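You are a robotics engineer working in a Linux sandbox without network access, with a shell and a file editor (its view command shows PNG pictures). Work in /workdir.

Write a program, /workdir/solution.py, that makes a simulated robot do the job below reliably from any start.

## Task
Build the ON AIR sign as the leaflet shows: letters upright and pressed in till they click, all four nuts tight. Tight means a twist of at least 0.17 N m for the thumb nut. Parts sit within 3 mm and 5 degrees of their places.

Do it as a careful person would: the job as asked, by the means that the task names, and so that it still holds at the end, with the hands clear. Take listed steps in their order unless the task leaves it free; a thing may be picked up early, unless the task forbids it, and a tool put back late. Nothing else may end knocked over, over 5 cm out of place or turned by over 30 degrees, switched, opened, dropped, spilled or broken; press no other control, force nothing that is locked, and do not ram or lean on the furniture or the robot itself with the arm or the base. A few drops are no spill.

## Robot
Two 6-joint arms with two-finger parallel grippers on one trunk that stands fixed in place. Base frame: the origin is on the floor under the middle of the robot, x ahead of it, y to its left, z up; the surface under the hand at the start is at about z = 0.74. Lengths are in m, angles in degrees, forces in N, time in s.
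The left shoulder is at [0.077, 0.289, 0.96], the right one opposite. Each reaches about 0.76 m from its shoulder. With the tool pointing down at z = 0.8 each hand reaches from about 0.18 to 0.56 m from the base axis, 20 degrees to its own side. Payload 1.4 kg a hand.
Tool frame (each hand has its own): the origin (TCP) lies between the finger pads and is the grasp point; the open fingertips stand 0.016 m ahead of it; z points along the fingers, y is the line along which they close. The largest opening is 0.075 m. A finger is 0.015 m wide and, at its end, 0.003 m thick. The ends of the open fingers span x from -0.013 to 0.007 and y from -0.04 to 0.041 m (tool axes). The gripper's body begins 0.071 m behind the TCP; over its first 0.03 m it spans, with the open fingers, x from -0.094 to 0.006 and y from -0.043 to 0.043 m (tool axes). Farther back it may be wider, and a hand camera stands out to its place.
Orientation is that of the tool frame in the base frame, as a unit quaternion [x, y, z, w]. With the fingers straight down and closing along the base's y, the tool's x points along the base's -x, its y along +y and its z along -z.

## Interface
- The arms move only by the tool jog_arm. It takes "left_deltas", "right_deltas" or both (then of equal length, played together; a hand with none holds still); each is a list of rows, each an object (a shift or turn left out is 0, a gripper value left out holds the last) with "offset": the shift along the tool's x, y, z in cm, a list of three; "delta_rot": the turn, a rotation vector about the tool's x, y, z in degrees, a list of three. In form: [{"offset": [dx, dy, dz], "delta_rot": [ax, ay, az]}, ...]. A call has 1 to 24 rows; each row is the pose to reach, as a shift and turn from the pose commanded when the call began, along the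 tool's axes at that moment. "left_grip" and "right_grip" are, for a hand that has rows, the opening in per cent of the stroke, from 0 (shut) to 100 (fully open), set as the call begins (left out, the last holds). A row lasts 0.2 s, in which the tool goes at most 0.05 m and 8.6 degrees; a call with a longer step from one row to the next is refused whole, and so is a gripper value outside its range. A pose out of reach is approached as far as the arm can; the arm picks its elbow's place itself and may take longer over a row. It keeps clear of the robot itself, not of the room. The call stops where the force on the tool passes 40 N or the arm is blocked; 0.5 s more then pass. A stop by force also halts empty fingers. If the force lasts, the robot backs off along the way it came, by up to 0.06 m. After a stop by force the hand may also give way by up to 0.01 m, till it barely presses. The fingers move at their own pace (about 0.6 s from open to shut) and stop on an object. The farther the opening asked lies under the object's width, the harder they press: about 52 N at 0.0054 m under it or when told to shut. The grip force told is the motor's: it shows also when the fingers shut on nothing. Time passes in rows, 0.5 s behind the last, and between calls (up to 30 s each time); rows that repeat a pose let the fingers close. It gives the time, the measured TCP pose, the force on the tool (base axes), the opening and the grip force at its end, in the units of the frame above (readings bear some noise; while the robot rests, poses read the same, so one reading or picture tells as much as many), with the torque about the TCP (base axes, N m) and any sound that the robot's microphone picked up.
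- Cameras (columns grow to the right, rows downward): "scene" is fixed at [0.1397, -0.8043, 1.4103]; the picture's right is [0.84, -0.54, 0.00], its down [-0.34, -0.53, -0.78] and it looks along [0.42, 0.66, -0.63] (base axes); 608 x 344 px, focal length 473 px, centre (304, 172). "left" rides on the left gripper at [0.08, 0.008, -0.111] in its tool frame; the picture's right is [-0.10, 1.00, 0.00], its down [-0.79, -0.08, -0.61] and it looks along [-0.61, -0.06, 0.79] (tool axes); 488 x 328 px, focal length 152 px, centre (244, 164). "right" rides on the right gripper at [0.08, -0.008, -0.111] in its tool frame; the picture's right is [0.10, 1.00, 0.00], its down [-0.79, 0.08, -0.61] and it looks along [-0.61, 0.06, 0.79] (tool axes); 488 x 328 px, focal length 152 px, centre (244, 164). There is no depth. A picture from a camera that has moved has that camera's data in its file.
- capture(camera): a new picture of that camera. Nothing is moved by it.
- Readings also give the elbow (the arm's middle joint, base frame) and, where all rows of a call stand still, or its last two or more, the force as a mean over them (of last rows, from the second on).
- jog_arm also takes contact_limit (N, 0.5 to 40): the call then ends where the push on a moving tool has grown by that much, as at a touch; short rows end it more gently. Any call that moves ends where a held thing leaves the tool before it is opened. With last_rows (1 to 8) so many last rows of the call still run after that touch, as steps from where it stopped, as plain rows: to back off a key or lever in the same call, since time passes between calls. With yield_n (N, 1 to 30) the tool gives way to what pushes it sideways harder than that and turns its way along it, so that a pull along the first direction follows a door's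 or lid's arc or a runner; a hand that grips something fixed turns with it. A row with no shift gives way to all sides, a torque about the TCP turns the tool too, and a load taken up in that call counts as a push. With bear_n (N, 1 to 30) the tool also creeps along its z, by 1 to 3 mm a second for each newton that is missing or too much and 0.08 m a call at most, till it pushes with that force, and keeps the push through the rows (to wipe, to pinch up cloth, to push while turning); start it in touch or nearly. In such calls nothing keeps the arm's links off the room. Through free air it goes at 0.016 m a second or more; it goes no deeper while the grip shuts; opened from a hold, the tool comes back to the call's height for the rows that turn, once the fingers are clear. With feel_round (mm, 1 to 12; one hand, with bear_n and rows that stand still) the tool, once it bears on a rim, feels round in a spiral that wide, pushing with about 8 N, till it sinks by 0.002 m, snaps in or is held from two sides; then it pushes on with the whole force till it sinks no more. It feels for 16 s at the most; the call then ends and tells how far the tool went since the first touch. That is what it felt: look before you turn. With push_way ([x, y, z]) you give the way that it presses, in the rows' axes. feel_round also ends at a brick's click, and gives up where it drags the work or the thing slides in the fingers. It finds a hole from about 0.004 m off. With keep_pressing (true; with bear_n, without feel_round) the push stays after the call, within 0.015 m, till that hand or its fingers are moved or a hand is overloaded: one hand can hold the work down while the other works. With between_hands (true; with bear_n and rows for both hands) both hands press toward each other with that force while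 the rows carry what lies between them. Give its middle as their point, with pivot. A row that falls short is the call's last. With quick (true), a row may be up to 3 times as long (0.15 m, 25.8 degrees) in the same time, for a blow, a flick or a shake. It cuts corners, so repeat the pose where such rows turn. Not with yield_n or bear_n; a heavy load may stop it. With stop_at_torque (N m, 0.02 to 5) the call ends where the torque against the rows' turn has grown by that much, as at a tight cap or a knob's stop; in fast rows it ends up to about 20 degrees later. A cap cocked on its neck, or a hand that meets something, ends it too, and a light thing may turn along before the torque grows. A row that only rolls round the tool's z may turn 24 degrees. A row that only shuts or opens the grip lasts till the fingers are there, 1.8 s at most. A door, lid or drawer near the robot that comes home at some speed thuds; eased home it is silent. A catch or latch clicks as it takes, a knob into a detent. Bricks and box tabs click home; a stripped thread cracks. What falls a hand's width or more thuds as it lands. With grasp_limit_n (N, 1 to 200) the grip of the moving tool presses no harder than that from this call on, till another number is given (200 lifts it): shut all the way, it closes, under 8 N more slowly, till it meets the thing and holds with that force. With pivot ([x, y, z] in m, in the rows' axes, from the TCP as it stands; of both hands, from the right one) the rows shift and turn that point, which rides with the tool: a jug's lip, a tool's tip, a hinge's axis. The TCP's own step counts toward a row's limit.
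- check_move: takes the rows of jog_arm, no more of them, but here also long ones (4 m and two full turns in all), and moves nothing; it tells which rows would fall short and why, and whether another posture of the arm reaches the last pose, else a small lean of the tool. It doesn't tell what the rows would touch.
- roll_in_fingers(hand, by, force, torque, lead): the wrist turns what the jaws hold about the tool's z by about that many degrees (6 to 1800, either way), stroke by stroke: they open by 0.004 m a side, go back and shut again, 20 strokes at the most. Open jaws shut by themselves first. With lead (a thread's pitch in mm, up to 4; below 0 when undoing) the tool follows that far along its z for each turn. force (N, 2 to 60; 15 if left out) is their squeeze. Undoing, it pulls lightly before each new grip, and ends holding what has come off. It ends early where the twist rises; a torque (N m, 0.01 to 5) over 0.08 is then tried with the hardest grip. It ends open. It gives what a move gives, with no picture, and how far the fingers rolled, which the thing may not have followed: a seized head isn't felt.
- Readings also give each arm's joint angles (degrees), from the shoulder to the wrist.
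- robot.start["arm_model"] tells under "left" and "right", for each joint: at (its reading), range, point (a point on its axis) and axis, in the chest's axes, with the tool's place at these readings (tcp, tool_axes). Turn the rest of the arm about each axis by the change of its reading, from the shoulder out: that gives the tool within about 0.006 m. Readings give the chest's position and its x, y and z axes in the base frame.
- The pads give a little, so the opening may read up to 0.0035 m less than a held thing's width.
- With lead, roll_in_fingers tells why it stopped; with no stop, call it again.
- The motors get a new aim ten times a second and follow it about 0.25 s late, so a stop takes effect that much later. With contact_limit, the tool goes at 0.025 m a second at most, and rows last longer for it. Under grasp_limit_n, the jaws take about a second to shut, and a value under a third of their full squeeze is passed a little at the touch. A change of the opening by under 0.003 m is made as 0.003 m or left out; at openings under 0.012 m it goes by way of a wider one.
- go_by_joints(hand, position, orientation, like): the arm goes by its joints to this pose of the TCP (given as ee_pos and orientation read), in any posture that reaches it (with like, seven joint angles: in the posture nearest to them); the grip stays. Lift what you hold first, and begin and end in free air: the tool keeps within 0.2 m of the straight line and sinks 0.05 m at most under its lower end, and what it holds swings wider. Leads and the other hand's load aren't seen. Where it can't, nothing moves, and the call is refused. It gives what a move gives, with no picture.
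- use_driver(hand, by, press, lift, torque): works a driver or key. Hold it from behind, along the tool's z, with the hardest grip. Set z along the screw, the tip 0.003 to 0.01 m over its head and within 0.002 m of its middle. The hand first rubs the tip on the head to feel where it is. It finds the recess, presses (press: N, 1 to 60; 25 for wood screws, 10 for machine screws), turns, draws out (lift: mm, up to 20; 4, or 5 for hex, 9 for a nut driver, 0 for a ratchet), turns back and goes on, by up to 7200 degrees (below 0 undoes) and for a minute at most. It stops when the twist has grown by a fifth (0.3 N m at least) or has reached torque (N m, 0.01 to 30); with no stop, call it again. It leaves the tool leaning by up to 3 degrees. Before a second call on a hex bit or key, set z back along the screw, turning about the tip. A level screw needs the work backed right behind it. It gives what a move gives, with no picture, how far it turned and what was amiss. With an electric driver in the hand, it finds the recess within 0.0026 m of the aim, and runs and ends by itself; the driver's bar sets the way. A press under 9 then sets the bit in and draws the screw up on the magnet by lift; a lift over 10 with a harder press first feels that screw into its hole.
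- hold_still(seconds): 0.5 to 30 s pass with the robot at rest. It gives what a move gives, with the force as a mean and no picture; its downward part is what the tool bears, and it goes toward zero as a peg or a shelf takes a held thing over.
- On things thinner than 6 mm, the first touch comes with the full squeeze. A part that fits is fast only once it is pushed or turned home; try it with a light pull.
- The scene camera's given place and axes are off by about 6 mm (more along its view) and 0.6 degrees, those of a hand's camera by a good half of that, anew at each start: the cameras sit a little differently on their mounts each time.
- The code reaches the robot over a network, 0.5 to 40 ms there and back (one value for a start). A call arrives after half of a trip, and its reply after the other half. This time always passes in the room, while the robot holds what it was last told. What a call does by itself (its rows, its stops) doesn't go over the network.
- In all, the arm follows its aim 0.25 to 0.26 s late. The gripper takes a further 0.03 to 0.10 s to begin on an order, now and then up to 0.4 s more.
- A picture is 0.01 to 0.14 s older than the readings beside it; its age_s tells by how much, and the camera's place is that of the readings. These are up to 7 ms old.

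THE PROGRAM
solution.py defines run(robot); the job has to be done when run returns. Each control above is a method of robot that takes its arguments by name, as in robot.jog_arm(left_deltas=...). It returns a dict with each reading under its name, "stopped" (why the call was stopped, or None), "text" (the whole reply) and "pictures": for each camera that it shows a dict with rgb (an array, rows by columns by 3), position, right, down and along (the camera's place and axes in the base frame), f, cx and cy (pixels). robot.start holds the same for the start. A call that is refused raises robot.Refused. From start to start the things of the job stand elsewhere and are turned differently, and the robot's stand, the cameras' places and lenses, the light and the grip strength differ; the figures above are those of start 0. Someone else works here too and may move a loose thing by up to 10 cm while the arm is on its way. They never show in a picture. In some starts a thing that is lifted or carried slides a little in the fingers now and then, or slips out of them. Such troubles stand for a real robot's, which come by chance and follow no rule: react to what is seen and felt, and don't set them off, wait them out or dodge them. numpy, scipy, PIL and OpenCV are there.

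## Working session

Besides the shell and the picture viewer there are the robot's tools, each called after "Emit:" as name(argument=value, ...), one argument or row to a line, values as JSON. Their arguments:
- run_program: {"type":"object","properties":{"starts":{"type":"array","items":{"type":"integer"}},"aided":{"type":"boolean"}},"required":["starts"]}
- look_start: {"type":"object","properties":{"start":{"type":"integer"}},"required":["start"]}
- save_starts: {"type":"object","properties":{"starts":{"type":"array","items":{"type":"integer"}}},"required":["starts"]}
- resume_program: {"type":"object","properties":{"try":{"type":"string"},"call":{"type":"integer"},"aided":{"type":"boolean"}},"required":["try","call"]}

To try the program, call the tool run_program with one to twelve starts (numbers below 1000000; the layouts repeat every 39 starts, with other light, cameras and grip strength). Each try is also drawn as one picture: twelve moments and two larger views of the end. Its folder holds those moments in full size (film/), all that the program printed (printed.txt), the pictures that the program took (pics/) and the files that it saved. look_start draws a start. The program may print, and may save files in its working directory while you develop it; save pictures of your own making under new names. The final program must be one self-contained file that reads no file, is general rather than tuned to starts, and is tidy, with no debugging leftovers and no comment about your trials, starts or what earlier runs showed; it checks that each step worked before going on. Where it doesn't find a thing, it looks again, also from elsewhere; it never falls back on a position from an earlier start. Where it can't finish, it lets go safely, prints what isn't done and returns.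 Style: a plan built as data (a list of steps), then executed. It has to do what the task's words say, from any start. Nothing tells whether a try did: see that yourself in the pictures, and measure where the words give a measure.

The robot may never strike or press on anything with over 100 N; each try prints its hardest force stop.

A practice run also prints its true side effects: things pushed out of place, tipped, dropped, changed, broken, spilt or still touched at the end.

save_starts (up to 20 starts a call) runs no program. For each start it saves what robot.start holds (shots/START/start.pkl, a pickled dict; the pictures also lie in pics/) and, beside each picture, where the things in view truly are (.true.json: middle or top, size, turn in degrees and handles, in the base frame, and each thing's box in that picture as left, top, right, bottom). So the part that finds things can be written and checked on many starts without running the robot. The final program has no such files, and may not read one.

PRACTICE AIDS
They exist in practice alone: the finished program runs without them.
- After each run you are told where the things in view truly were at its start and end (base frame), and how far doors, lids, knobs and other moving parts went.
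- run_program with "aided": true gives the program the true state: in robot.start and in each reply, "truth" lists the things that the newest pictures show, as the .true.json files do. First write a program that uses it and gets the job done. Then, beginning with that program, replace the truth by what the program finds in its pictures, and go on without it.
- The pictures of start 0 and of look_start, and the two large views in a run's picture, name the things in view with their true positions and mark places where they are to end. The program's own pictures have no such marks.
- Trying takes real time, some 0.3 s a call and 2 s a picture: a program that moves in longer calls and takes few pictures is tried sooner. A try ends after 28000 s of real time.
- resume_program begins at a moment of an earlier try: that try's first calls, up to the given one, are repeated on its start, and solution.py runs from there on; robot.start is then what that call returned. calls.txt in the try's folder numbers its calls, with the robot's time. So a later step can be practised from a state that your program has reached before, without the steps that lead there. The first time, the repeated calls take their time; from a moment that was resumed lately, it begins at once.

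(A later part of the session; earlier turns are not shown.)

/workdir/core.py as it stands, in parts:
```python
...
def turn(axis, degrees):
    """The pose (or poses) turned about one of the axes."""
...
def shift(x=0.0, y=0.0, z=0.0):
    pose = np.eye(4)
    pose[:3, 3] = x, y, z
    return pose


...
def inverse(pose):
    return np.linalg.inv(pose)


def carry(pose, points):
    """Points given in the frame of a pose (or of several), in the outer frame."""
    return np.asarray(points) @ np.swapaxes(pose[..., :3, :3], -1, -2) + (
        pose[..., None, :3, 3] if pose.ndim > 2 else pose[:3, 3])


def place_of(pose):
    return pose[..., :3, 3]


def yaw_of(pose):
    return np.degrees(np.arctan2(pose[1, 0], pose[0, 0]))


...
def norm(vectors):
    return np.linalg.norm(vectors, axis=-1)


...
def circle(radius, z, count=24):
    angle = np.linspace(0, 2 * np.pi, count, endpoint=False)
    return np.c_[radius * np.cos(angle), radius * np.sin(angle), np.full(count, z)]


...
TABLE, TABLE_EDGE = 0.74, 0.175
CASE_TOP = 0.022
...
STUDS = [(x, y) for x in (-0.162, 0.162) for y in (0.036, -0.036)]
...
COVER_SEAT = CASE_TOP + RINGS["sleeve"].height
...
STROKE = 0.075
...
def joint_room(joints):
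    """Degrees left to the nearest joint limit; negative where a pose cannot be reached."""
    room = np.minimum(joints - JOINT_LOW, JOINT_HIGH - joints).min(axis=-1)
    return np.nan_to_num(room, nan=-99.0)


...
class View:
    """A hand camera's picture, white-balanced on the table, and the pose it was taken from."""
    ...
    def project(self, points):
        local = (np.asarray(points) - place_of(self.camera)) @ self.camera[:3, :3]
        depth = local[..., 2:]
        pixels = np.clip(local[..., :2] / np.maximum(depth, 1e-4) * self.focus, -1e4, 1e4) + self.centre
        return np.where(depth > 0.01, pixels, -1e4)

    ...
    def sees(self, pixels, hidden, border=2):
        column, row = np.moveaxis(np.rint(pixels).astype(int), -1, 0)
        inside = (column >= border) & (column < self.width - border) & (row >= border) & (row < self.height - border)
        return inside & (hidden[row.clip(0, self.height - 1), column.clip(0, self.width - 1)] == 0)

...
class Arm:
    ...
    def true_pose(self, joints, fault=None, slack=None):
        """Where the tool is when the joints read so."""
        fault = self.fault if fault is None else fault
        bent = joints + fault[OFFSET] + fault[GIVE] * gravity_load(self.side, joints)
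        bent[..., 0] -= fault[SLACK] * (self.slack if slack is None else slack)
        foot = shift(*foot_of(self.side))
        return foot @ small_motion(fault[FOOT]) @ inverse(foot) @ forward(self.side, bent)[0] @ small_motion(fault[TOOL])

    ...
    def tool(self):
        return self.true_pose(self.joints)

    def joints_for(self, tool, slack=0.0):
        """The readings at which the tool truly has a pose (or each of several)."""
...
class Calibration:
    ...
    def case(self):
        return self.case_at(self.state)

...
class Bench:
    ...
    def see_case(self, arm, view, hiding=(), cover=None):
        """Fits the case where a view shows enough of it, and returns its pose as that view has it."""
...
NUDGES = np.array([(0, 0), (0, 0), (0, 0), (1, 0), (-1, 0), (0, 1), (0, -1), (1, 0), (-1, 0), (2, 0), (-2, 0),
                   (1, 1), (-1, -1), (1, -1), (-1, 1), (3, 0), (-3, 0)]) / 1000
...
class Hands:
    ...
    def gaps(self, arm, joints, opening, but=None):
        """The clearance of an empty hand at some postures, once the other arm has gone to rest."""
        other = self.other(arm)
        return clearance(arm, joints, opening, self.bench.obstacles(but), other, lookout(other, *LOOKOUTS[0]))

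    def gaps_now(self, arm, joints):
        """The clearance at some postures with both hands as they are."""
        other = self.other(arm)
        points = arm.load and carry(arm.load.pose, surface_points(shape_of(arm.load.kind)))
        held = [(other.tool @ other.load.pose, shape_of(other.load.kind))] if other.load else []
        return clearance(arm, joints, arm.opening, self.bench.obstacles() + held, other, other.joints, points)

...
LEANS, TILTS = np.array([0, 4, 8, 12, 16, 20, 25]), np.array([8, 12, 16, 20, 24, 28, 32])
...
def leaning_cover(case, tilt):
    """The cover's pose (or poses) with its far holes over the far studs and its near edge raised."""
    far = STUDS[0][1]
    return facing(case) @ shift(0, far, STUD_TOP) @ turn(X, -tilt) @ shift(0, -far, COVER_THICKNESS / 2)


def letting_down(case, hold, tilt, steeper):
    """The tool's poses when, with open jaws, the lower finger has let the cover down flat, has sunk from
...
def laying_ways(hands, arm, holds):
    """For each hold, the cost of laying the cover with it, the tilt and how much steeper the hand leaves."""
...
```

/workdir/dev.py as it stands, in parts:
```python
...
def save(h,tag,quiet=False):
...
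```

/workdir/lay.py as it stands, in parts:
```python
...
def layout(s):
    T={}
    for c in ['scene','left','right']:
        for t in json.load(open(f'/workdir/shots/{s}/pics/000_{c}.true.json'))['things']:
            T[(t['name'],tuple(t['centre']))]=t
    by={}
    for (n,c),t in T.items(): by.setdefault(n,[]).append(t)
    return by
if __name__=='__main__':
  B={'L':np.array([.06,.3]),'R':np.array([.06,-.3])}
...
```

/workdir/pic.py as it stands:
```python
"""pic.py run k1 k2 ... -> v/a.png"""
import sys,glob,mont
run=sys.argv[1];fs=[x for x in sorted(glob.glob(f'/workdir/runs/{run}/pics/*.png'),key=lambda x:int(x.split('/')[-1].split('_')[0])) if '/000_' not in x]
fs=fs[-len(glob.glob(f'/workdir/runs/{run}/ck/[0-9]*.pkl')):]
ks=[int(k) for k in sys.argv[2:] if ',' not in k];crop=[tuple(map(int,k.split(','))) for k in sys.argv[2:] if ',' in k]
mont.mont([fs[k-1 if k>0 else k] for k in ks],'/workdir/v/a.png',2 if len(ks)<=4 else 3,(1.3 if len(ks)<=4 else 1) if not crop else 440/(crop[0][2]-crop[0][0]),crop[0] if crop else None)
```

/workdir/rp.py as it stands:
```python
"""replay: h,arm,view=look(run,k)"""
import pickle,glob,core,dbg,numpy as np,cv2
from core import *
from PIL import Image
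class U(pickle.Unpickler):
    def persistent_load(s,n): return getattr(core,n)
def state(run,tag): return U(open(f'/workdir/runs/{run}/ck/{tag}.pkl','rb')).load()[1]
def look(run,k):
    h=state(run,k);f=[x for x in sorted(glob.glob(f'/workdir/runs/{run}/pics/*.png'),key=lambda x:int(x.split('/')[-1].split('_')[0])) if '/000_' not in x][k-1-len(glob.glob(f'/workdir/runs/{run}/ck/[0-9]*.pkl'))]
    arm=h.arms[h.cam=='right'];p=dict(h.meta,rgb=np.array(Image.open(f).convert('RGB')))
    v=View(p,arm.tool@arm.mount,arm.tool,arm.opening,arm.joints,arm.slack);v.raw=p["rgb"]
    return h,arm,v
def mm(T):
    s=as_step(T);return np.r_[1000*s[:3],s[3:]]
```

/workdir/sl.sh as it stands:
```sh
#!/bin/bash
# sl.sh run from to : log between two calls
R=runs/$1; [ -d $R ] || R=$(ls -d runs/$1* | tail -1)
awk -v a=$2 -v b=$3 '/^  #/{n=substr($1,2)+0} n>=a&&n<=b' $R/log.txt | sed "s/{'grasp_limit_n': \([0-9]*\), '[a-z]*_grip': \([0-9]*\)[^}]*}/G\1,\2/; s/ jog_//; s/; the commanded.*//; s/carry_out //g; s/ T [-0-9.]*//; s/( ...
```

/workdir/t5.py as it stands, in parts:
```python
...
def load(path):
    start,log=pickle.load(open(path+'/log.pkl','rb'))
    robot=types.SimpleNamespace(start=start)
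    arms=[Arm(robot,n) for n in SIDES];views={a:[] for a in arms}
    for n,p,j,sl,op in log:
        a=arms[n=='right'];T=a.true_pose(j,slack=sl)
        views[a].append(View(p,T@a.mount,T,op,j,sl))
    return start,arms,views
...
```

```bash
cd /workdir && cat > pk2.py <<'EOF'
"""offset (nudge+miss, tool axes) at each peck; last = success"""
import sys,glob,re,numpy as np,core
np.set_printoptions(precision=1,suppress=True,linewidth=200)
S={};F={}
for R in sorted(sum([glob.glob('runs/'+p) for p in sys.argv[1:]],[])):
    cur=[]
    for l in open(R+'/log.txt'):
        if l.startswith('PICK'): cur=[]
        if l.startswith('TOUCH') and ' None ' not in l:
            w=l.replace('[',' ').replace(']',' ').split();cur.append((w[1],w[2],float(w[6]),float(w[7]),float(w[9])))
        if l.startswith('LOWER') and len(cur)>1:
            o=np.array([c[2:] for c in cur[1:]]);o[:,:2]+=1000*core.NUDGES[:len(o)];k=cur[-1][1] if len(cur[-1][1])>1 else 'tile'
            S.setdefault((k,cur[-1][0]),[]).append(o[-1]);F.setdefault(k,[]).extend(o[:-1]-o[-1])
for k in sorted(S):
    A=np.array(S[k]);print(k,len(A),'mean',A.mean(0),'sd',A.std(0));print('   ',' '.join('(%.1f %.1f)'%tuple(a[:2]) for a in A))
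for k in F:
    d=np.linalg.norm(np.array(F[k])[:,:2],axis=1);print(k,'dist of failures from success',np.sort(d))
EOF
python3 pk2.py '059_*'
```

```text
('nut', 'left') 4 mean [-1.2 -0.3  0. ] sd [0.9 0.5 0.1]
    (-0.7 0.2) (-1.9 0.0) (0.1 -0.8) (-2.2 -0.8)
('nut', 'right') 16 mean [-0.2  0.  -0. ] sd [1.4 0.5 0.2]
    (-0.3 -0.1) (-0.9 -0.9) (2.9 0.9) (-2.1 0.4) (-1.6 0.0) (-0.4 0.4) (-1.6 0.4) (0.1 0.0) (-1.1 0.1) (-0.2 0.6) (0.3 -0.0) (1.3 0.1) (0.8 -1.3) (-0.9 0.1) (-1.3 -0.1) (2.2 -0.3)
('sleeve', 'left') 5 mean [-0.2  0.1 -0.1] sd [0.6 0.6 0.1]
    (-0.7 0.2) (-1.2 0.1) (-0.0 -0.6) (0.2 -0.4) (0.5 1.0)
('sleeve', 'right') 23 mean [-0.1 -0.1  0. ] sd [0.8 0.5 0.2]
    (0.3 -0.2) (-0.7 0.1) (-0.2 0.4) (-0.4 0.1) (0.1 -0.2) (-0.6 0.6) (2.5 -0.5) (-1.1 -0.7) (-0.7 0.8) (0.4 0.7) (0.2 -0.7) (-0.5 -0.8) (-0.2 -0.0) (0.8 -0.2) (-1.5 -1.0) (0.4 -0.2) (0.0 1.2) (0.4 -0.3) (0.3 -0.4) (-0.8 -0.6) (-0.2 0.1) (-0.5 -0.3) (-1.4 -0.3)
('tile', 'left') 20 mean [-0.2  0.   0. ] sd [0.9 0.8 0.2]
    (-0.8 -0.5) (1.6 0.5) (-1.9 -0.9) (-0.4 0.6) (-0.4 0.1) (-1.8 -0.8) (-0.3 -0.3) (0.1 -0.6) (-0.5 0.7) (-0.0 -0.3) (0.3 1.6) (0.4 -0.8) (-1.2 -0.8) (-0.4 1.5) (0.1 0.6) (0.5 -0.0) (0.2 0.7) (1.9 0.6) (-0.7 -1.6) (-0.3 0.1)
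('tile', 'right') 17 mean [-0.1  0.  -0.1] sd [1.  0.3 0.2]
    (-0.1 -0.0) (0.2 -0.1) (-0.7 -0.3) (-1.6 0.2) (-0.6 -0.4) (-0.4 0.0) (1.2 0.2) (1.2 -0.2) (0.4 -0.5) (-1.9 0.6) (-1.6 0.5) (-0.3 0.0) (1.0 0.5) (1.4 -0.2) (-0.2 0.4) (0.9 -0.2) (0.0 -0.2)
tile dist of failures from success [0.2 0.8 0.8 0.9 1.  1.  1.1 1.2 1.4 1.5 1.5 1.5 1.7 1.8 2.  2.1 2.1 2.3 2.4 2.6 2.6 2.7 3.  3.1 3.4 3.5 3.5 4.1 4.2 4.3 4.9 5. ]
sleeve dist of failures from success [0.3 0.5 0.5 0.6 0.7 1.2 1.2 1.3 1.3 1.7 1.8 1.9 2.1 2.2 2.3 2.4 2.7 2.9 3.  3.1 3.3 3.7 4.1 4.6]
nut dist of failures from success [1.3 1.5 1.5 1.5 1.5 1.6 1.6 1.6 1.6 1.9 2.  2.  2.  2.1 2.1 2.1 2.3 2.3 2.3 2.5 2.6 2.7 2.7 2.8 2.8 2.9 2.9 3.  3.6 3.7 3.8 3.9 4.1 4.4 4.6 4.6 4.8 4.9]
```

```bash
cd /workdir && for r in 2 5 8 11; do grep -B9 "SETBACK the sleeve is not on" runs/059_start$r/log.txt | grep -o "capture [0-9]*" | tr '\n' ' '; echo; done; grep -B9 -m1 "SETBACK the sleeve is not on" runs/059_start2/log.txt | cut -c1-200
```

```text
capture 53 
capture 116 capture 133 
capture 125 
capture 55 
  #283 460.4 jog_ l n=7  [392.3  52.5 816.8] F [-0.14, 0.22, 0.85] w 0.016 T 0.0 
  #284 462.0 jog_ l n=5  [391.9  51.1 811.8] F [-0.31, 0.53, 0.75] w 0.016 T 0.0 
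TOUCH left sleeve h -8.9 toolxy [-1.16  0.09] yaw -0.0 rock 0.2 elbow 85 (5.1s)
LOWER [ 1.58 -0.26 25.81  0.19 -0.01  0.1 ] (18.7s)
  #285 463.3 jog_ l n=4  [391.2  50.  787.4] F [-0.3, 0.6, 0.6] w 0.016 T 0.01 
  #286 464.2 jog_ l n=1 {'grasp_limit_n': 200, 'left_grip': 30.666666666666664} [390.8  50.3 786.4] F [-0.07, -0.2, 0.25] w 0.023 T 0.0 
  #287 465.8 jog_ l n=5  [392.7  50.8 817. ] F [0.0, 0.8, -0.6] w 0.023 T -0.01 
  #288 capture 53
LOOK case [-0.15  0.37 -0.19  0.06] (0.4s)
SETBACK the sleeve is not on its stud < run run carry_out carry_out fit_sleeve
```

```bash
cd /workdir && cat > z32.py <<'EOF'
from rp import *
ims=[]
for run,k,i in (('2',53,0),('5',116,0),('5',133,1),('8',125,0),('11',55,0)):
    h,arm,v=look('059_start'+run,k);case=h.bench.see_case(arm,v);case=h.bench.case if case is None else case
    c=v.project(carry(case,(*STUDS[i],0.04)));im=cv2.resize(cv2.getRectSubPix(v.raw,(76,76),tuple(map(float,c))),None,fx=3,fy=3,interpolation=cv2.INTER_CUBIC)
    for r,z in ((.0065,COVER_SEAT),(.014,CASE_TOP)):
        px=v.project(carry(case@shift(*STUDS[i]),circle(r,z)))
        for p,s in zip(px,v.sees(px,v.gripper)): cv2.circle(im,tuple(((p-c+38)*3).astype(int)),1,(0,255,0) if s else (255,0,0),-1)
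    ims.append(im)
Image.fromarray(np.hstack(ims)).save('v/a.png')
EOF
python3 z32.py 2>&1 | tail -3
```

```text
(no output)
```

View /workdir/v/a.png

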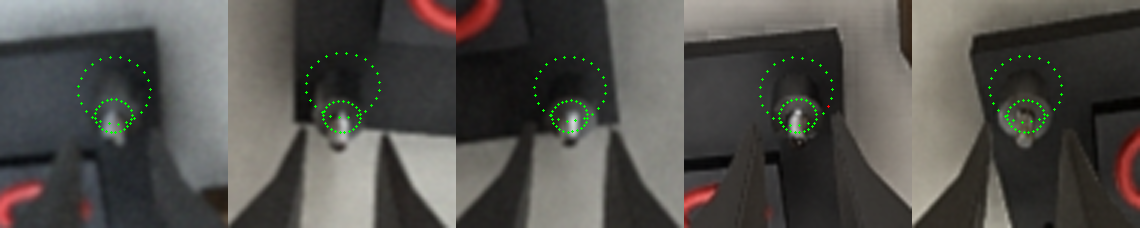

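```bash
cd /workdir && n=$(grep -o "CHECKPOINT s10 [0-9]*" runs/059_start15/log.txt | cut -d' ' -f3); ./sl.sh 059_start15 $n $((n+42)) 260 | head -70
```

```text
(pic 97) LOOK case [ 0.21 0.41 -0.1 -0.05] 
=====STEP 10 lay the cover over the studs cpu 47 real 653 sim 876.3
CHECKPOINT s10 584
COVERWAY right [ 20. -46.72 0. -87.75 -23.51 23.51] 4
 #585 881.0 r n=18 [543. -15.5 892. ] F [4.7, 0.9, 0.7] w 0.023 
 #586 881.9 r n=1 G200,48 [542.6 -15.9 887.8] F [2.02, 0.87, 0.41] w 0.036 
 #587 885.9 l n=17 [600.6 115.5 898.7] F [0.55, -0.4, 0.55] w 0.0234 
(pic 98)  #589 889.8 l n=17 [221.6 431.3 935.5] F [0.6, 0.19, 0.0] w 0.0234 
 #590 891.7 r n=7 [543.1 -14.8 842.6] F [-0.4, -0.5, 0.5] w 0.036 
 #591 893.2 r n=5 G200,0 [537.5 -16.1 842.8] F [3.29, 0.88, -1.07] w 0.0047 
 #592 894.8 r n=5 [531.2 -21.3 872.8] F [-0.2, 0.0, -2.6] w 0.0047 
 #593 899.0 r n=18 [383.4 -66.1 837.1] F [0.1, 0.1, 0.1] w 0.0047 
 #594 903.4 l n=19 [424.3 -11.7 897.8] F [-3.21, 1.97, -0.87] w 0.0234 
(pic 99) COVER left [ -4.57 -4.28 84.03 -25.48 -0.8 0.31] holes z [22.28 53.26 26.29 57.27] TRUE cover ([0.416, -0.041, 0.822], -92.0, 155, [0.795, 0.85]) case ([0.42, -0.046, 0.768], -92.0) [([0.541, 0.008, 0.752], -103.0, 0)]
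SETBACK the cover cannot be laid so < fit_cover_on_studs lay_cover way
CHECKPOINT r595 595
 #596 907.6 l n=18 [231.7 426.1 926.9] F [1.32, 0.47, 0.7] w 0.0234 
 #597 908.7 r n=3 [385.1 -67. 837.5] F [-0.5, 0.8, -2.9] w 0.0047 
RECOVERED [('nut', [836, 641], 1), ('nut', [425, -335], 10), ('nut', [245, -23], 7), ('nut', [272, -100], 9), ('nut', [476, -486], 6)]
SETBACK the cover cannot be laid so < fit_cover_on_studs lay_cover way
CHECKPOINT r597 597
 #598 909.9 r n=3 [383.5 -67.6 843.6] F [-0.2, 0.5, -4.3] w 0.0047 
RECOVERED [('nut', [836, 641], 1), ('nut', [425, -335], 10), ('nut', [245, -23], 7), ('nut', [272, -100], 9), ('nut', [476, -486], 6)]
SETBACK the cover cannot be laid so < fit_cover_on_studs lay_cover way
CHECKPOINT r598 598
 #599 911.0 r n=3 [383.1 -67.5 846.7] F [-0.7, 0.2, -4.3] w 0.0047 
RECOVERED [('nut', [836, 641], 1), ('nut', [425, -335], 10), ('nut', [245, -23], 7), ('nut', [272, -100], 9), ('nut', [476, -486], 6)]
SETBACK the cover cannot be laid so < fit_cover_on_studs lay_cover way
CHECKPOINT r599 599
 #600 912.2 r n=3 [383.1 -67.5 846.7] F [0.9, -0.1, -4.2] w 0.0047 
RECOVERED [('nut', [836, 641], 1), ('nut', [425, -335], 10), ('nut', [245, -23], 7), ('nut', [272, -100], 9), ('nut', [476, -486], 6)]
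SETBACK the cover cannot be laid so < fit_cover_on_studs lay_cover way
CHECKPOINT r600 600
 #601 913.3 r n=3 [383.5 -67.1 848.5] F [0.1, 0.2, -3.6] w 0.0047 
RECOVERED [('nut', [836, 641], 1), ('nut', [425, -335], 10), ('nut', [245, -23], 7), ('nut', [272, -100], 9), ('nut', [476, -486], 6)]
SETBACK the cover cannot be laid so < fit_cover_on_studs lay_cover way
CHECKPOINT r601 601
RECOVERED [('nut', [836, 641], 1), ('nut', [425, -335], 10), ('nut', [245, -23], 7), ('nut', [272, -100], 9), ('nut', [476, -486], 6)]
SETBACK the cover cannot be laid so < fit_cover_on_studs lay_cover way
CHECKPOINT r601 601
RECOVERED [('nut', [836, 641], 1), ('nut', [425, -335], 10), ('nut', [245, -23], 7), ('nut', [272, -100], 9), ('nut', [476, -486], 6)]
SETBACK the cover cannot be laid so < fit_cover_on_studs lay_cover way
```

```bash
cd /workdir && cat > z33.py <<'EOF'
from rp import *
import sys
np.set_printoptions(precision=1,suppress=True,linewidth=200)
for run,k,tag in (('059_start15',99,'r595'),('059_start5',None,None)):
    if tag is None:
        tag=sorted([f.split('/')[-1][:-4] for f in glob.glob(f'runs/{run}/ck/r*.pkl')],key=lambda t:int(t[1:]))[-1];k=max(int(f.split('/')[-1][:-4]) for f in glob.glob(f'runs/{run}/ck/[0-9]*.pkl'))
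    for t in (k,tag):
        h=state(run,t);arm=[a for a in h.arms if a.load][0];hold=inverse(arm.load.pose);print(run,t,mm(hold),laying_ways(h,arm,hold[None]))
        for tilt in TILTS:
            T=[leaning_cover(h.bench.case,tilt)@hold]+[letting_down(h.bench.case,hold,tilt,s)[j] for s,j in ((0,1),(0,2),(12,2),(24,2))]
            J=arm.joints_for(np.array(T));print('  ',tilt,'room',joint_room(J),'gap',np.array([1000*h.gaps(arm,np.nan_to_num(j[None]),o,'cover')[0] for j,o in zip(J,[.005]+[STROKE]*4)]),J[0])
EOF
python3 z33.py 2>&1 | tail -40; grep "^COVER " runs/059_start*/log.txt | cut -c10-90 | awk -F: '!s[$1]++'
```

```text
059_start15 99 [ 20.  -46.7   0.  -87.8 -23.5  23.5] (array([5.3]), array([24]), array([12]))
   8 room [-25.  -22.1 -26.5  -0.6  20.5] gap [-43.3 -39.8 -47.   -0.8  20. ] [  52.9   62.1  149.3 -113.   114.9  -82.5]
   12 room [-16.9 -14.6 -18.6   7.9  22.3] gap [-40.  -31.6 -31.8  10.3  20. ] [  52.2   55.3  151.6 -104.9  113.7  -79.1]
   16 room [ -7.7  -6.8 -10.4  16.2  24.3] gap [-18.5 -16.3 -17.1  20.   20. ] [ 51.4  48.2 153.2 -95.7 112.1 -76. ]
   20 room [ 2.1  1.3 -2.  20.6 26.7] gap [ 3.  -1.1 -3.2 19.3 19.8] [ 50.3  41.1 153.9 -85.9 110.1 -73.1]
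   24 room [12.2  9.3  6.4 22.3 29.3] gap [20.   5.3  7.6 18.  18.6] [ 49.1  34.4 153.8 -75.8 107.9 -70.4]
   28 room [22.2 17.3 14.7 24.3 32.1] gap [20.   5.3 16.2 16.8 17.4] [ 47.8  28.3 152.8 -65.6 105.4 -68.1]
   32 room [23.9 24.9 20.7 26.6 35.2] gap [20.   5.6 15.1 15.7 16.3] [ 46.3  23.2 151.1 -55.6 102.7 -66. ]
059_start15 r595 [ 27.1 -39.   -1.  -87.6 -23.4  23.2] (array([inf]), array([8]), array([0]))
   8 room [-26.  -23.1 -27.9  -2.6  20.2] gap [-38.5 -35.  -50.   -2.6  17.6] [  50.7   63.1  149.  -114.   113.   -83.1]
   12 room [-18.  -15.7 -20.2   5.7  21.9] gap [-35.3 -30.1 -35.3  10.2  15.7] [  50.1   56.4  151.4 -106.   111.8  -79.8]
   16 room [ -9.2  -8.1 -12.2  14.   23.9] gap [-20.7 -17.3 -21.2  14.5  13.9] [ 49.3  49.5 153.  -97.2 110.3 -76.8]
   20 room [ 0.4 -0.2 -4.  20.3 26.2] gap [ 0.1 -2.9 -7.7 12.6 12.3] [ 48.3  42.6 153.8 -87.6 108.5 -74. ]
   24 room [10.4  7.7  4.3 21.9 28.7] gap [20.  -1.9  5.2 10.9 10.8] [ 47.2  36.  153.8 -77.6 106.3 -71.4]
   28 room [20.5 15.5 12.5 23.9 31.5] gap [20.  -2.   9.7  9.3  9.5] [ 45.9  30.  152.9 -67.5 104.  -69.1]
   32 room [23.7 23.2 20.5 26.1 34.4] gap [20.  -0.8  8.   7.9  8.5] [ 44.5  24.8 151.3 -57.6 101.4 -67.1]
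059_start5 215 [ 20. -46.  -0. -90.  -0.  -0.] (array([9.7]), array([32]), array([12]))
   8 room [-10.7  -8.7   5.5  20.3  24. ] gap [-58.7 -47.2 -50.6 -31.8  -2.8] [ 74.8  55.  153.2 -98.7 160.9 -64. ]
   12 room [ 5.7  5.9 14.7 21.4 25.6] gap [-46.4 -38.7 -43.8 -24.8   5.8] [ 74.   45.6 154.7 -82.3 158.4 -56.3]
   16 room [20.  18.4 18.4 22.6 27.3] gap [-31.5 -30.5 -37.8 -15.7  11.7] [ 73.   37.3 155.  -67.7 155.4 -50.7]
   20 room [20.6 21.1 20.5 23.9 29.2] gap [-16.8 -22.7 -31.9  -6.5  18.2] [ 71.7  30.2 154.4 -55.1 152.  -46.7]
   24 room [21.7 22.2 21.4 25.4 31.2] gap [ -2.6 -14.3 -25.5   1.5  18.7] [ 70.2  24.2 153.3 -44.1 148.3 -44.1]
   28 room [23.4 23.5 22.5 27.1 33.5] gap [ 11.5  -5.2 -18.5   9.7  17.5] [ 68.5  19.2 151.6 -34.4 144.4 -42.4]
   32 room [25.5 25.1 23.8 28.9 35.8] gap [ 20.    4.  -10.6  15.8  16.4] [ 66.7  15.3 149.5 -25.8 140.3 -41.4]
059_start5 r792 [ 20.9 -42.5  -2.6 -89.3   0.2   0.1] (array([inf]), array([8]), array([0]))
   8 room [-15.1 -13.1  -1.   20.1  23.5] gap [-63.6 -49.3 -54.9 -30.7  -6.2] [  74.1   57.7  152.5 -103.1  160.5  -66.3]
   12 room [ 1.3  1.5 14.6 21.1 25. ] gap [-50.1 -43.5 -48.3 -25.    1.6] [ 73.4  48.3 154.3 -86.7 158.3 -58.3]
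   16 room [16.  14.3 18.2 22.2 26.7] gap [-36.4 -35.5 -41.9 -18.2   9.6] [ 72.5  39.8 154.9 -72.  155.4 -52.3]
   20 room [20.5 21.  20.2 23.5 28.5] gap [-22.  -27.6 -35.8 -10.5  15.4] [ 71.3  32.5 154.5 -59.  152.1 -48. ]
   24 room [21.5 22.  21.1 24.9 30.5] gap [ -7.8 -18.6 -30.   -2.4  14.3] [ 69.9  26.2 153.5 -47.6 148.5 -45.1]
   28 room [23.  23.3 22.2 26.5 32.7] gap [  6.8  -9.4 -22.6   5.9  13.3] [ 68.3  21.  152.  -37.6 144.7 -43.1]
   32 room [24.9 24.8 23.4 28.3 35. ] gap [ 20.   -0.2 -14.3  11.4  12.5] [ 66.5  16.8 150.1 -28.8 140.8 -41.9]
start11/log.txt:COVER right [ -6.32   5.97  81.28 -26.16   1.46   0.71] holes z [
start15/log.txt:COVER left [ -4.57  -4.28  84.03 -25.48  -0.8    0.31] holes z [2
start2/log.txt:COVER left [ -0.95   1.11  96.68 -29.97   0.47   0.03] holes z [35
start5/log.txt:COVER left [  3.19   2.05  96.02 -34.14  -1.71   0.57] holes z [27
start7/log.txt:COVER left [  1.51  -2.98  83.96 -21.2   -1.87   0.11] holes z [21
start8/log.txt:COVER right [  4.03  -4.59  85.42 -26.34   0.81  -0.53] holes z [2
start9/log.txt:COVER left [ -5.32   1.09  87.54 -21.19  -1.06   0.66] holes z [27
```

```bash
cd /workdir && n=$(grep -o "CHECKPOINT s3 [0-9]*" runs/059_start5/log.txt | cut -d' ' -f3); ./sl.sh 059_start5 $n 204 200 | grep -v "LOOK *$\|LOOK case\|n=1[0-9] \|n=2[0-9] " | head -70
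```

```text
 #128 211.9 r n=5 [349.7 -5.7 824. ] F [-0.7, -0.1, -0.8] w 0.0 
=====STEP 3 press in the letter A cpu 28 real 185 sim 211.9
CHECKPOINT s3 128
 #130 217.2 r n=1 G200,80 [ 557.2 -100.9 802.3] F [-0.95, 0.16, 0.25] w 0.0597 
 #132 219.7 r n=3 [570.2 -94.9 798.4] F [-3.8, -1.3, 1.7] w 0.0597 
 #134 223.5 r n=3 [574.3 -93. 800.6] F [-3.0, -1.5, 3.1] w 0.0597 
ALIGHT (True, array([3.5 , 3.01])) 
 #136 228.8 r n=8 [567.3 -94.9 779.7] F [2.9, 1.26, 4.7] w 0.0597 
TOUCH right None h 14.5 toolxy [-1.95 -5.11] yaw -0.4 rock 1.2 elbow 42 
SETBACK a finger came down on something beside the A < fit_letter fetch g pick
CHECKPOINT r136 136
 #137 230.5 r n=6 [570.9 -94.1 831.7] F [-2.4, 0.0, 0.0] w 0.0597 
 #139 236.0 l n=6 [257.6 402.2 928. ] F [0.91, 0.52, 0.31] w 0.0571 
 #141 238.4 l n=9 [476.4 410.6 914.8] F [-2.23, -0.83, -0.52] w 0.0571 
 #143 240.4 l n=7 [583.3 288. 917.9] F [-3.09, -0.25, -0.57] w 0.0571 
 #145 242.4 l n=7 [528.6 145.2 932.1] F [-2.74, 0.34, -0.73] w 0.0571 
 #152 253.3 r n=6 [ 255.8 -471.8 927.9] F [1.15, -0.66, 0.28] w 0.0597 
 #154 255.8 r n=9 [ 466. -445.5 924. ] F [-1.02, 0.57, -0.45] w 0.0597 
 #160 263.6 r n=8 [414.1 -80.5 919.3] F [1.53, 1.16, -0.03] w 0.0597 
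SEE_STRAYS [] 
RECOVERED [('I', [316, 273], 9), ('R', [219, 138], 9), ('nut', [343, -353], 7), ('nut', [361, -446], 8), ('nut', [295, -353], 6), ('sleeve', [186, -129], 8), ('sleeve', [550, -252], 7), ('nut', [473, 
RELAY_WAY ('A', array([ 0.59, -0.1 ]), 4.4, 'right', -17, 0.042, array([ 0.24, -0.1 ])) 
 #167 285.7 r n=3 [606.1 -91.3 803.1] F [5.0, 0.1, 0.6] w 0.0597 
 #168 288.0 r n=9 [612.8 -88.1 808.1] F [-3.85, -1.51, 3.46] w 0.0597 
ALIGHT (False, array([16.2 , 34.87])) 
TOUCH right None h 41.2 toolxy [ 3.78 15.22] yaw -1.3 rock -1.5 elbow 35 
SETBACK a finger came down on something beside the A < fit_letter fetch g pick
CHECKPOINT r168 168
 #169 289.9 r n=7 [606.2 -89.6 846.3] F [-17.1, -3.9, -3.6] w 0.0597 
 #171 295.4 l n=6 [311.3 421.8 926.4] F [-1.39, -0.21, -0.91] w 0.0571 
 #177 303.6 l n=9 [508. 149. 928.1] F [2.59, -1.26, 0.7] w 0.0571 
 #184 315.6 r n=4 [ 285.5 -444.6 922.1] F [-1.46, 0.85, -1.12] w 0.0597 
 #186 318.0 r n=9 [ 503.6 -443.2 923.8] F [-3.19, 0.99, -1.27] w 0.0597 
SEE_STRAYS [] 
RECOVERED [('I', [315, 270], 12), ('R', [219, 138], 12), ('nut', [343, -353], 11), ('nut', [361, -446], 11), ('nut', [293, -357], 10), ('sleeve', [185, -129], 10), ('sleeve', [549, -251], 10), ('nut',
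RELAY_WAY ('A', array([ 0.59, -0.1 ]), 7.3, 'right', -17, 0.042, array([ 0.24, -0.1 ])) 
 #199 349.7 r n=3 [603. -90. 796.2] F [-1.3, -0.6, 1.1] w 0.0597 
ALIGHT (False, array([12.17, 26.48])) 
TOUCH right None h 32.8 toolxy [ 4.72 10.76] yaw -0.9 rock -1.5 elbow 36 
SETBACK a finger came down on something beside the A < fit_letter fetch g pick
CHECKPOINT r200 200
 #201 354.1 r n=7 [606.6 -90.6 841.4] F [-10.7, -1.3, -2.3] w 0.0597 
SETBACK the arm was stopped on its way < _recover recover withdraw rest go
CHECKPOINT r202 202
 #203 360.1 l n=6 [261.2 470.3 925.6] F [-0.88, -0.44, -0.15] w 0.0571 
```

```bash
cd /workdir && ./sl.sh 059_start5 128 137 160 | head -20; cat > z34.py <<'EOF'
from rp import *
import sys
np.set_printoptions(precision=1,suppress=True,linewidth=200)
run=sys.argv[1]
for k in map(int,sys.argv[2:]):
    h,arm,v=look(run,k);b=h.bench
    print(k,arm.name,'tool',1000*place_of(arm.tool),'z',arm.tool[:3,2].round(2).tolist(),'y',arm.tool[:3,1].round(2).tolist(),'J',arm.joints,'gap %.1f'%(1000*h.gaps_now(arm,arm.joints[None])[0]))
    print('   stand',1000*place_of(b.stand)[:2],'%.1f'%yaw_of(b.stand),'case',1000*place_of(b.case)[:2],[(t['name'],t['centre'],t['yaw']) for t in h.truth if t['name'] in('cover stand','clear cover','sign case')])
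EOF
python3 z34.py 059_start5 1 30 31 32 33 2>&1 | tail -12; grep -n "#131 \|#166 \|#198 " runs/059_start5/log.txt
```

```text
 #128 211.9 r n=5 [349.7 -5.7 824. ] F [-0.7, -0.1, -0.8] w 0.0 
=====STEP 3 press in the letter A cpu 28 real 185 sim 211.9
CHECKPOINT s3 128
 #129 216.1 r n=18 [ 558.6 -100.3 808.2] F [-4.2, -1.5, -0.4] w 0.0 
 #130 217.2 r n=1 G200,80 [ 557.2 -100.9 802.3] F [-0.95, 0.16, 0.25] w 0.0597 
(pic 31) LOOK 
 #132 219.7 r n=3 [570.2 -94.9 798.4] F [-3.8, -1.3, 1.7] w 0.0597 
 #133 222.4 r n=11 [ 558.7 -101.7 769.5] F [3.47, 1.5, 2.47] w 0.0597 
 #134 223.5 r n=3 [574.3 -93. 800.6] F [-3.0, -1.5, 3.1] w 0.0597 
 #135 226.7 r n=13 [565.5 -95.6 774. ] F [4.54, 1.72, 0.64] w 0.0597 
ALIGHT (True, array([3.5 , 3.01])) 
 #136 228.8 r n=8 [567.3 -94.9 779.7] F [2.9, 1.26, 4.7] w 0.0597 
TOUCH right None h 14.5 toolxy [-1.95 -5.11] yaw -0.4 rock 1.2 elbow 42 
SETBACK a finger came down on something beside the A < fit_letter fetch g pick
CHECKPOINT r136 136
 #137 230.5 r n=6 [570.9 -94.1 831.7] F [-2.4, 0.0, 0.0] w 0.0597 
    print(k,arm.name,'tool',1000*place_of(arm.tool),'z',arm.tool[:3,2].round(2).tolist(),'y',arm.tool[:3,1].round(2).tolist(),'J',arm.joints,'gap %.1f'%(1000*h.gaps_now(arm,arm.joints[None])[0]))
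                                                                                                                                                              ~~~~~~~~~~^^^^^^^^^^^^^^^^^^^^^^
  File "/workdir/core.py", line 1549, in gaps_now
    return clearance(arm, joints, arm.opening, self.bench.obstacles() + held, other, other.joints, points)
                                               ~~~~~~~~~~~~~~~~~~~~^^
  File "/workdir/core.py", line 1130, in obstacles
    things = self.fixtures(but) + [(part.pose, shape_of(part.kind)) for part in self.loose if part is not but]
             ~~~~~~~~~~~~~^^^^^
  File "/workdir/core.py", line 1123, in fixtures
    things = [(self.case, CASE)] + [(self.case @ shift(*xy), stud) for xy in STUDS]
                                     ~~~~~~~~~~^~~~~~~~~~~~
ValueError: matmul: Input operand 0 does not have enough dimensions (has 0, gufunc core with signature (n?,k),(k,m?)->(n?,m?) requires 1)
177:  #131 capture 31
232:  #166 capture 44
284:  #198 capture 57
```

```bash
cd /workdir && python3 z34.py 059_start5 31 32 36 44 57 2>&1 | tail -12; python3 pic.py 059_start5 31 44 36 42
```

```text
31 right tool [ 555.6 -112.9  797. ] z [-0.02, 0.16, -0.99] y [-1.0, -0.05, 0.01] J [ 23.6  68.9  36.8  66.5  81.8 -67.9] gap 15.7
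   stand [475.5 -87.2] 90.4 case [353.1 -86.1] [('sign case', [0.355, -0.085, 0.768], -87.0), ('clear cover', [0.473, -0.083, 0.802], -89.0), ('cover stand', [0.473, -0.083, 0.752], -89.0)]
32 left tool [261.8 400.8 929.6] z [0.02, -0.0, -1.0] y [0.35, 0.94, 0.0] J [-20.2  -2.9 119.3  62.9  90.3 -37.7] gap 20.0
   stand [475.5 -87.2] 90.4 case [353.1 -86.1] [('sign case', [0.355, -0.085, 0.768], -87.0), ('clear cover', [0.473, -0.083, 0.802], -89.0), ('cover stand', [0.473, -0.083, 0.752], -89.0)]
36 left tool [389.9 102.4 918.3] z [-0.01, 0.03, -1.0] y [0.97, 0.24, -0.0] J [ 35.5  34.3  74.3  72.8  91.2 -37.6] gap 20.0
   stand [475.5 -87.2] 90.4 case [353.1 -86.3] [('sign case', [0.355, -0.085, 0.768], -87.0), ('clear cover', [0.473, -0.083, 0.802], -89.0), ('cover stand', [0.473, -0.083, 0.752], -89.0)]
44 right tool [ 582.8 -104.4  789. ] z [-0.04, 0.29, -0.96] y [1.0, 0.0, -0.04] J [ 12.3  71.4  39.2  62.6  74.2 103.5] gap 12.1
   stand [473.2 -86.3] 90.0 case [352.8 -86.4] [('sign case', [0.355, -0.085, 0.768], -87.0), ('clear cover', [0.473, -0.083, 0.802], -89.0), ('cover stand', [0.473, -0.083, 0.752], -89.0)]
57 right tool [ 579.  -104.4  791.3] z [-0.04, 0.29, -0.96] y [1.0, 0.01, -0.03] J [ 12.6  69.9  41.8  61.6  74.2 103.2] gap 13.8
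   stand [469.8 -86.6] 89.9 case [352.4 -87. ] [('sign case', [0.355, -0.085, 0.768], -87.0), ('clear cover', [0.473, -0.083, 0.802], -89.0), ('cover stand', [0.473, -0.083, 0.752], -89.0)]
```

View /workdir/v/a.png

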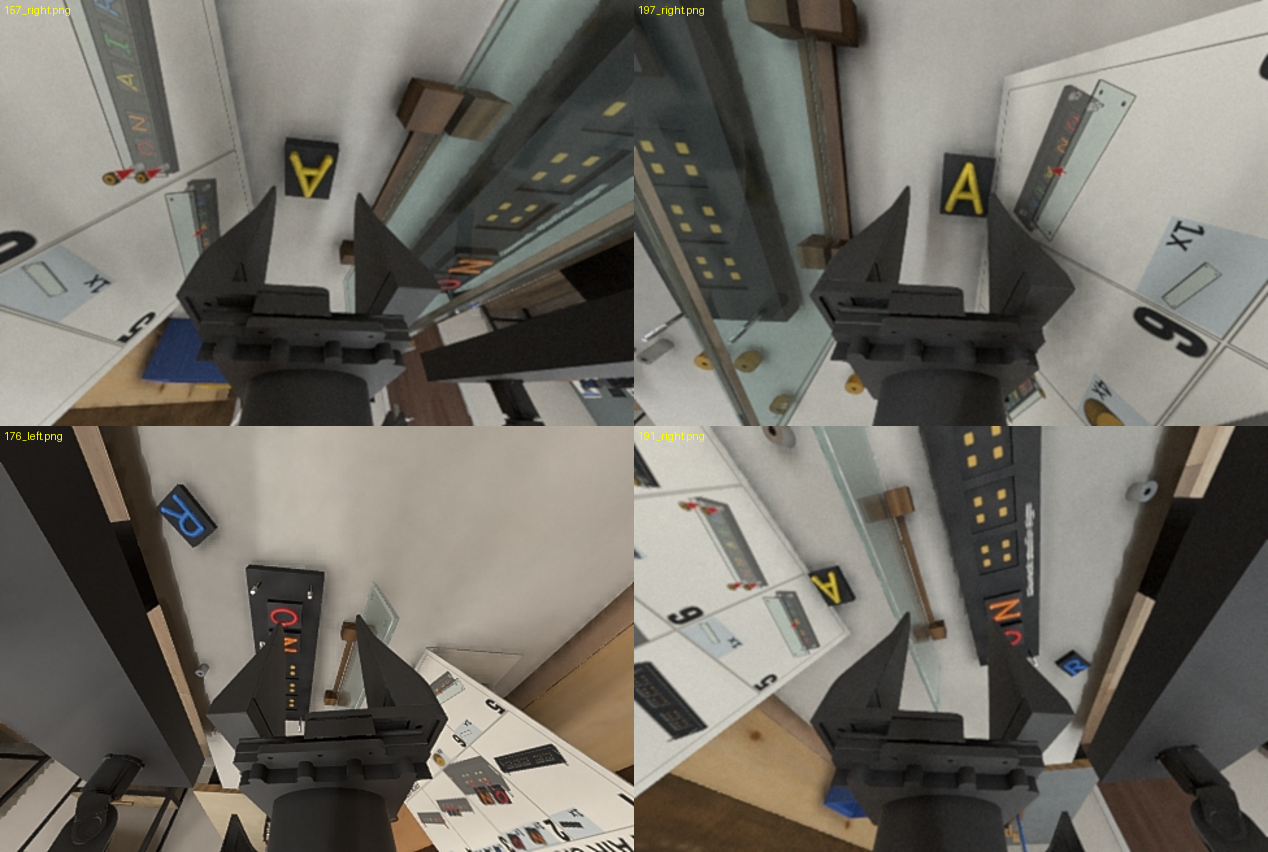

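```bash
cd /workdir && cat > z35.py <<'EOF'
from rp import *
from lay import layout
import sys,os
np.set_printoptions(precision=3,suppress=True,linewidth=200)
def survey(run):
    h1=state(run,'s1');n=pickle.Unpickler
    V=[]
    for k in range(1,20):
        h,arm,v=look(run,k)
        if h.step: break
        a=h1.arms[h.arms.index(arm)];T=a.true_pose(v.joints,slack=v.slack);V.append(View(dict(h.meta,rgb=v.raw),T@a.mount,T,v.opening,v.joints,v.slack))
    return h1,V
def warp(V,x,lean,yaw,cell=0.004):
    y,u=np.meshgrid(np.arange(-.5,.5,cell),np.arange(0.16,-0.0,-cell))
    P=carry(shift(x,0,TABLE)@turn(Z,yaw)@turn(Y,lean),np.stack([0*y,y,u],-1));L=[];M=[]
    for v in V:
        px=v.project(P).astype(np.float32);m=v.sees(px,v.gripper);g=cv2.remap(v.grey,px,None,cv2.INTER_LINEAR)
        d=np.clip(cv2.GaussianBlur(g,(0,0),1.2)-cv2.GaussianBlur(g,(0,0),4),-.1,.1);L.append(d*m);M.append(m)
    return np.array(L),np.array(M)
def score(V,*a):
    L,M=warp(V,*a);n=M.sum(0);return ((L.sum(0)**2-(L**2).sum(0))/np.maximum(n,1)).mean()*1e4
if __name__=='__main__':
  from scipy.optimize import minimize
  for run in sys.argv[1:]:
    h,V=survey(run);xs=np.arange(.55,.95,.008);s=[score(V,x,30,0) for x in xs];x0=xs[np.argmax(s)]
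    r=minimize(lambda p:-score(V,p[0]/100,p[1],p[2]),[100*x0,30,0],method='Nelder-Mead',options=dict(initial_simplex=np.array([100*x0,30,0])+np.vstack([np.zeros(3),np.diag([1,5,3])]),maxfev=70))
    T=layout(int(run.split('start')[1])%39);c=T['sign case'][0]['centre'];far=max((t['centre'][0],n,t['centre'][1]) for n in T for t in T[n])
    print(run,'x0 %.3f s %.2f med %.2f'%(x0,max(s),np.median(s)),r.x,'%.2f'%-r.fun,'depth %.3f'%h.bench.depth,'true far',far,'off %.3f'%(h.bench.case[0,3]-c[0]),flush=True)
EOF
time python3 z35.py 059_start{2,5,7,8,9,11,14,15} 054_start{3,6,21} 2>&1 | tail -12
```

```text
059_start2 x0 0.582 s 138.49 med 29.85 [57.219 29.034  2.206] 147.81 depth 0.533 true far (0.531, 'thumb nut', 0.001) off -0.002
059_start5 x0 0.606 s 191.45 med 42.94 [59.935 31.235  2.458] 212.35 depth 0.559 true far (0.557, 'yellow letter tile', -0.107) off -0.001
059_start7 x0 0.702 s 109.72 med 54.91 [67.467 28.776  8.996] 147.48 depth 0.716 true far (0.702, 'yellow letter tile', 0.243) off 0.008
059_start8 x0 0.638 s 126.71 med 53.10 [61.442 29.934  7.938] 173.03 depth 0.591 true far (0.592, 'green letter tile', 0.044) off -0.002
059_start9 x0 0.726 s 182.69 med 70.36 [72.237 32.245  0.029] 184.32 depth 0.656 true far (0.637, 'thumb nut', -0.362) off 0.015
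059_start11 x0 0.694 s 147.48 med 45.97 [69.339 29.572  1.481] 149.05 depth 0.644 true far (0.621, 'green letter tile', 0.231) off 0.019
059_start14 x0 0.734 s 150.18 med 67.02 [73.352 28.045  4.361] 155.98 depth 0.691 true far (0.675, 'thumb nut', -0.43) off 0.002
059_start15 x0 0.670 s 151.72 med 54.43 [67.535 30.182 -6.328] 182.06 depth 0.699 true far (0.657, 'orange letter tile', 0.22) off 0.014
054_start3 x0 0.654 s 159.65 med 47.66 [65.108 29.892  4.591] 187.06 depth 0.604 true far (0.595, 'thumb nut', 0.055) off 0.006
054_start6 x0 0.758 s 122.26 med 70.30 [75.015 28.892  3.31 ] 133.26 depth 0.714 true far (0.701, 'thumb nut', -0.134) off -0.000
054_start21 x0 0.742 s 143.32 med 85.19 [74.473 31.109 -2.703] 156.73 depth 0.758 true far (0.668, 'spacer sleeve', -0.238) off 0.003
real	0m18.043s
user	0m17.825s
sys	0m0.192s
```

```bash
cd /workdir && cat > z36.py <<'EOF'
from z35 import *
ims=[]
for run,x,yaw in (('059_start2',.572,2.2),('059_start5',.599,2.5),('059_start7',.675,9),('059_start8',.614,7.9),('059_start15',.675,-6.3),('054_start21',.745,-2.7)):
    h,V=survey(run);cell=.002
    y,u=np.meshgrid(np.arange(.6,-.6,-cell),np.arange(0.42,-0.04,-cell))
    P=carry(shift(x,0,TABLE)@turn(Z,yaw)@turn(Y,30),np.stack([0*y,y,u],-1));L=[]
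    for v in V:
        px=v.project(P).astype(np.float32);m=v.sees(px,v.gripper);L.append(np.where(m[...,None],cv2.remap(v.rgb,px,None,cv2.INTER_LINEAR),np.nan))
    im=(np.nan_to_num(np.nanmedian(L,0)).clip(0,1.3)*190).astype(np.uint8);im[:,::50,1:]=0;im[10::50,:,1:]=0;ims.append(im)
Image.fromarray(np.vstack([np.hstack(ims[i:i+2]) for i in (0,2,4)])).save('v/a.png')
EOF
python3 z36.py 2>&1 | tail -1
```

```text
  im=(np.nan_to_num(np.nanmedian(L,0)).clip(0,1.3)*190).astype(np.uint8);im[:,::50,1:]=0;im[10::50,:,1:]=0;ims.append(im)
```

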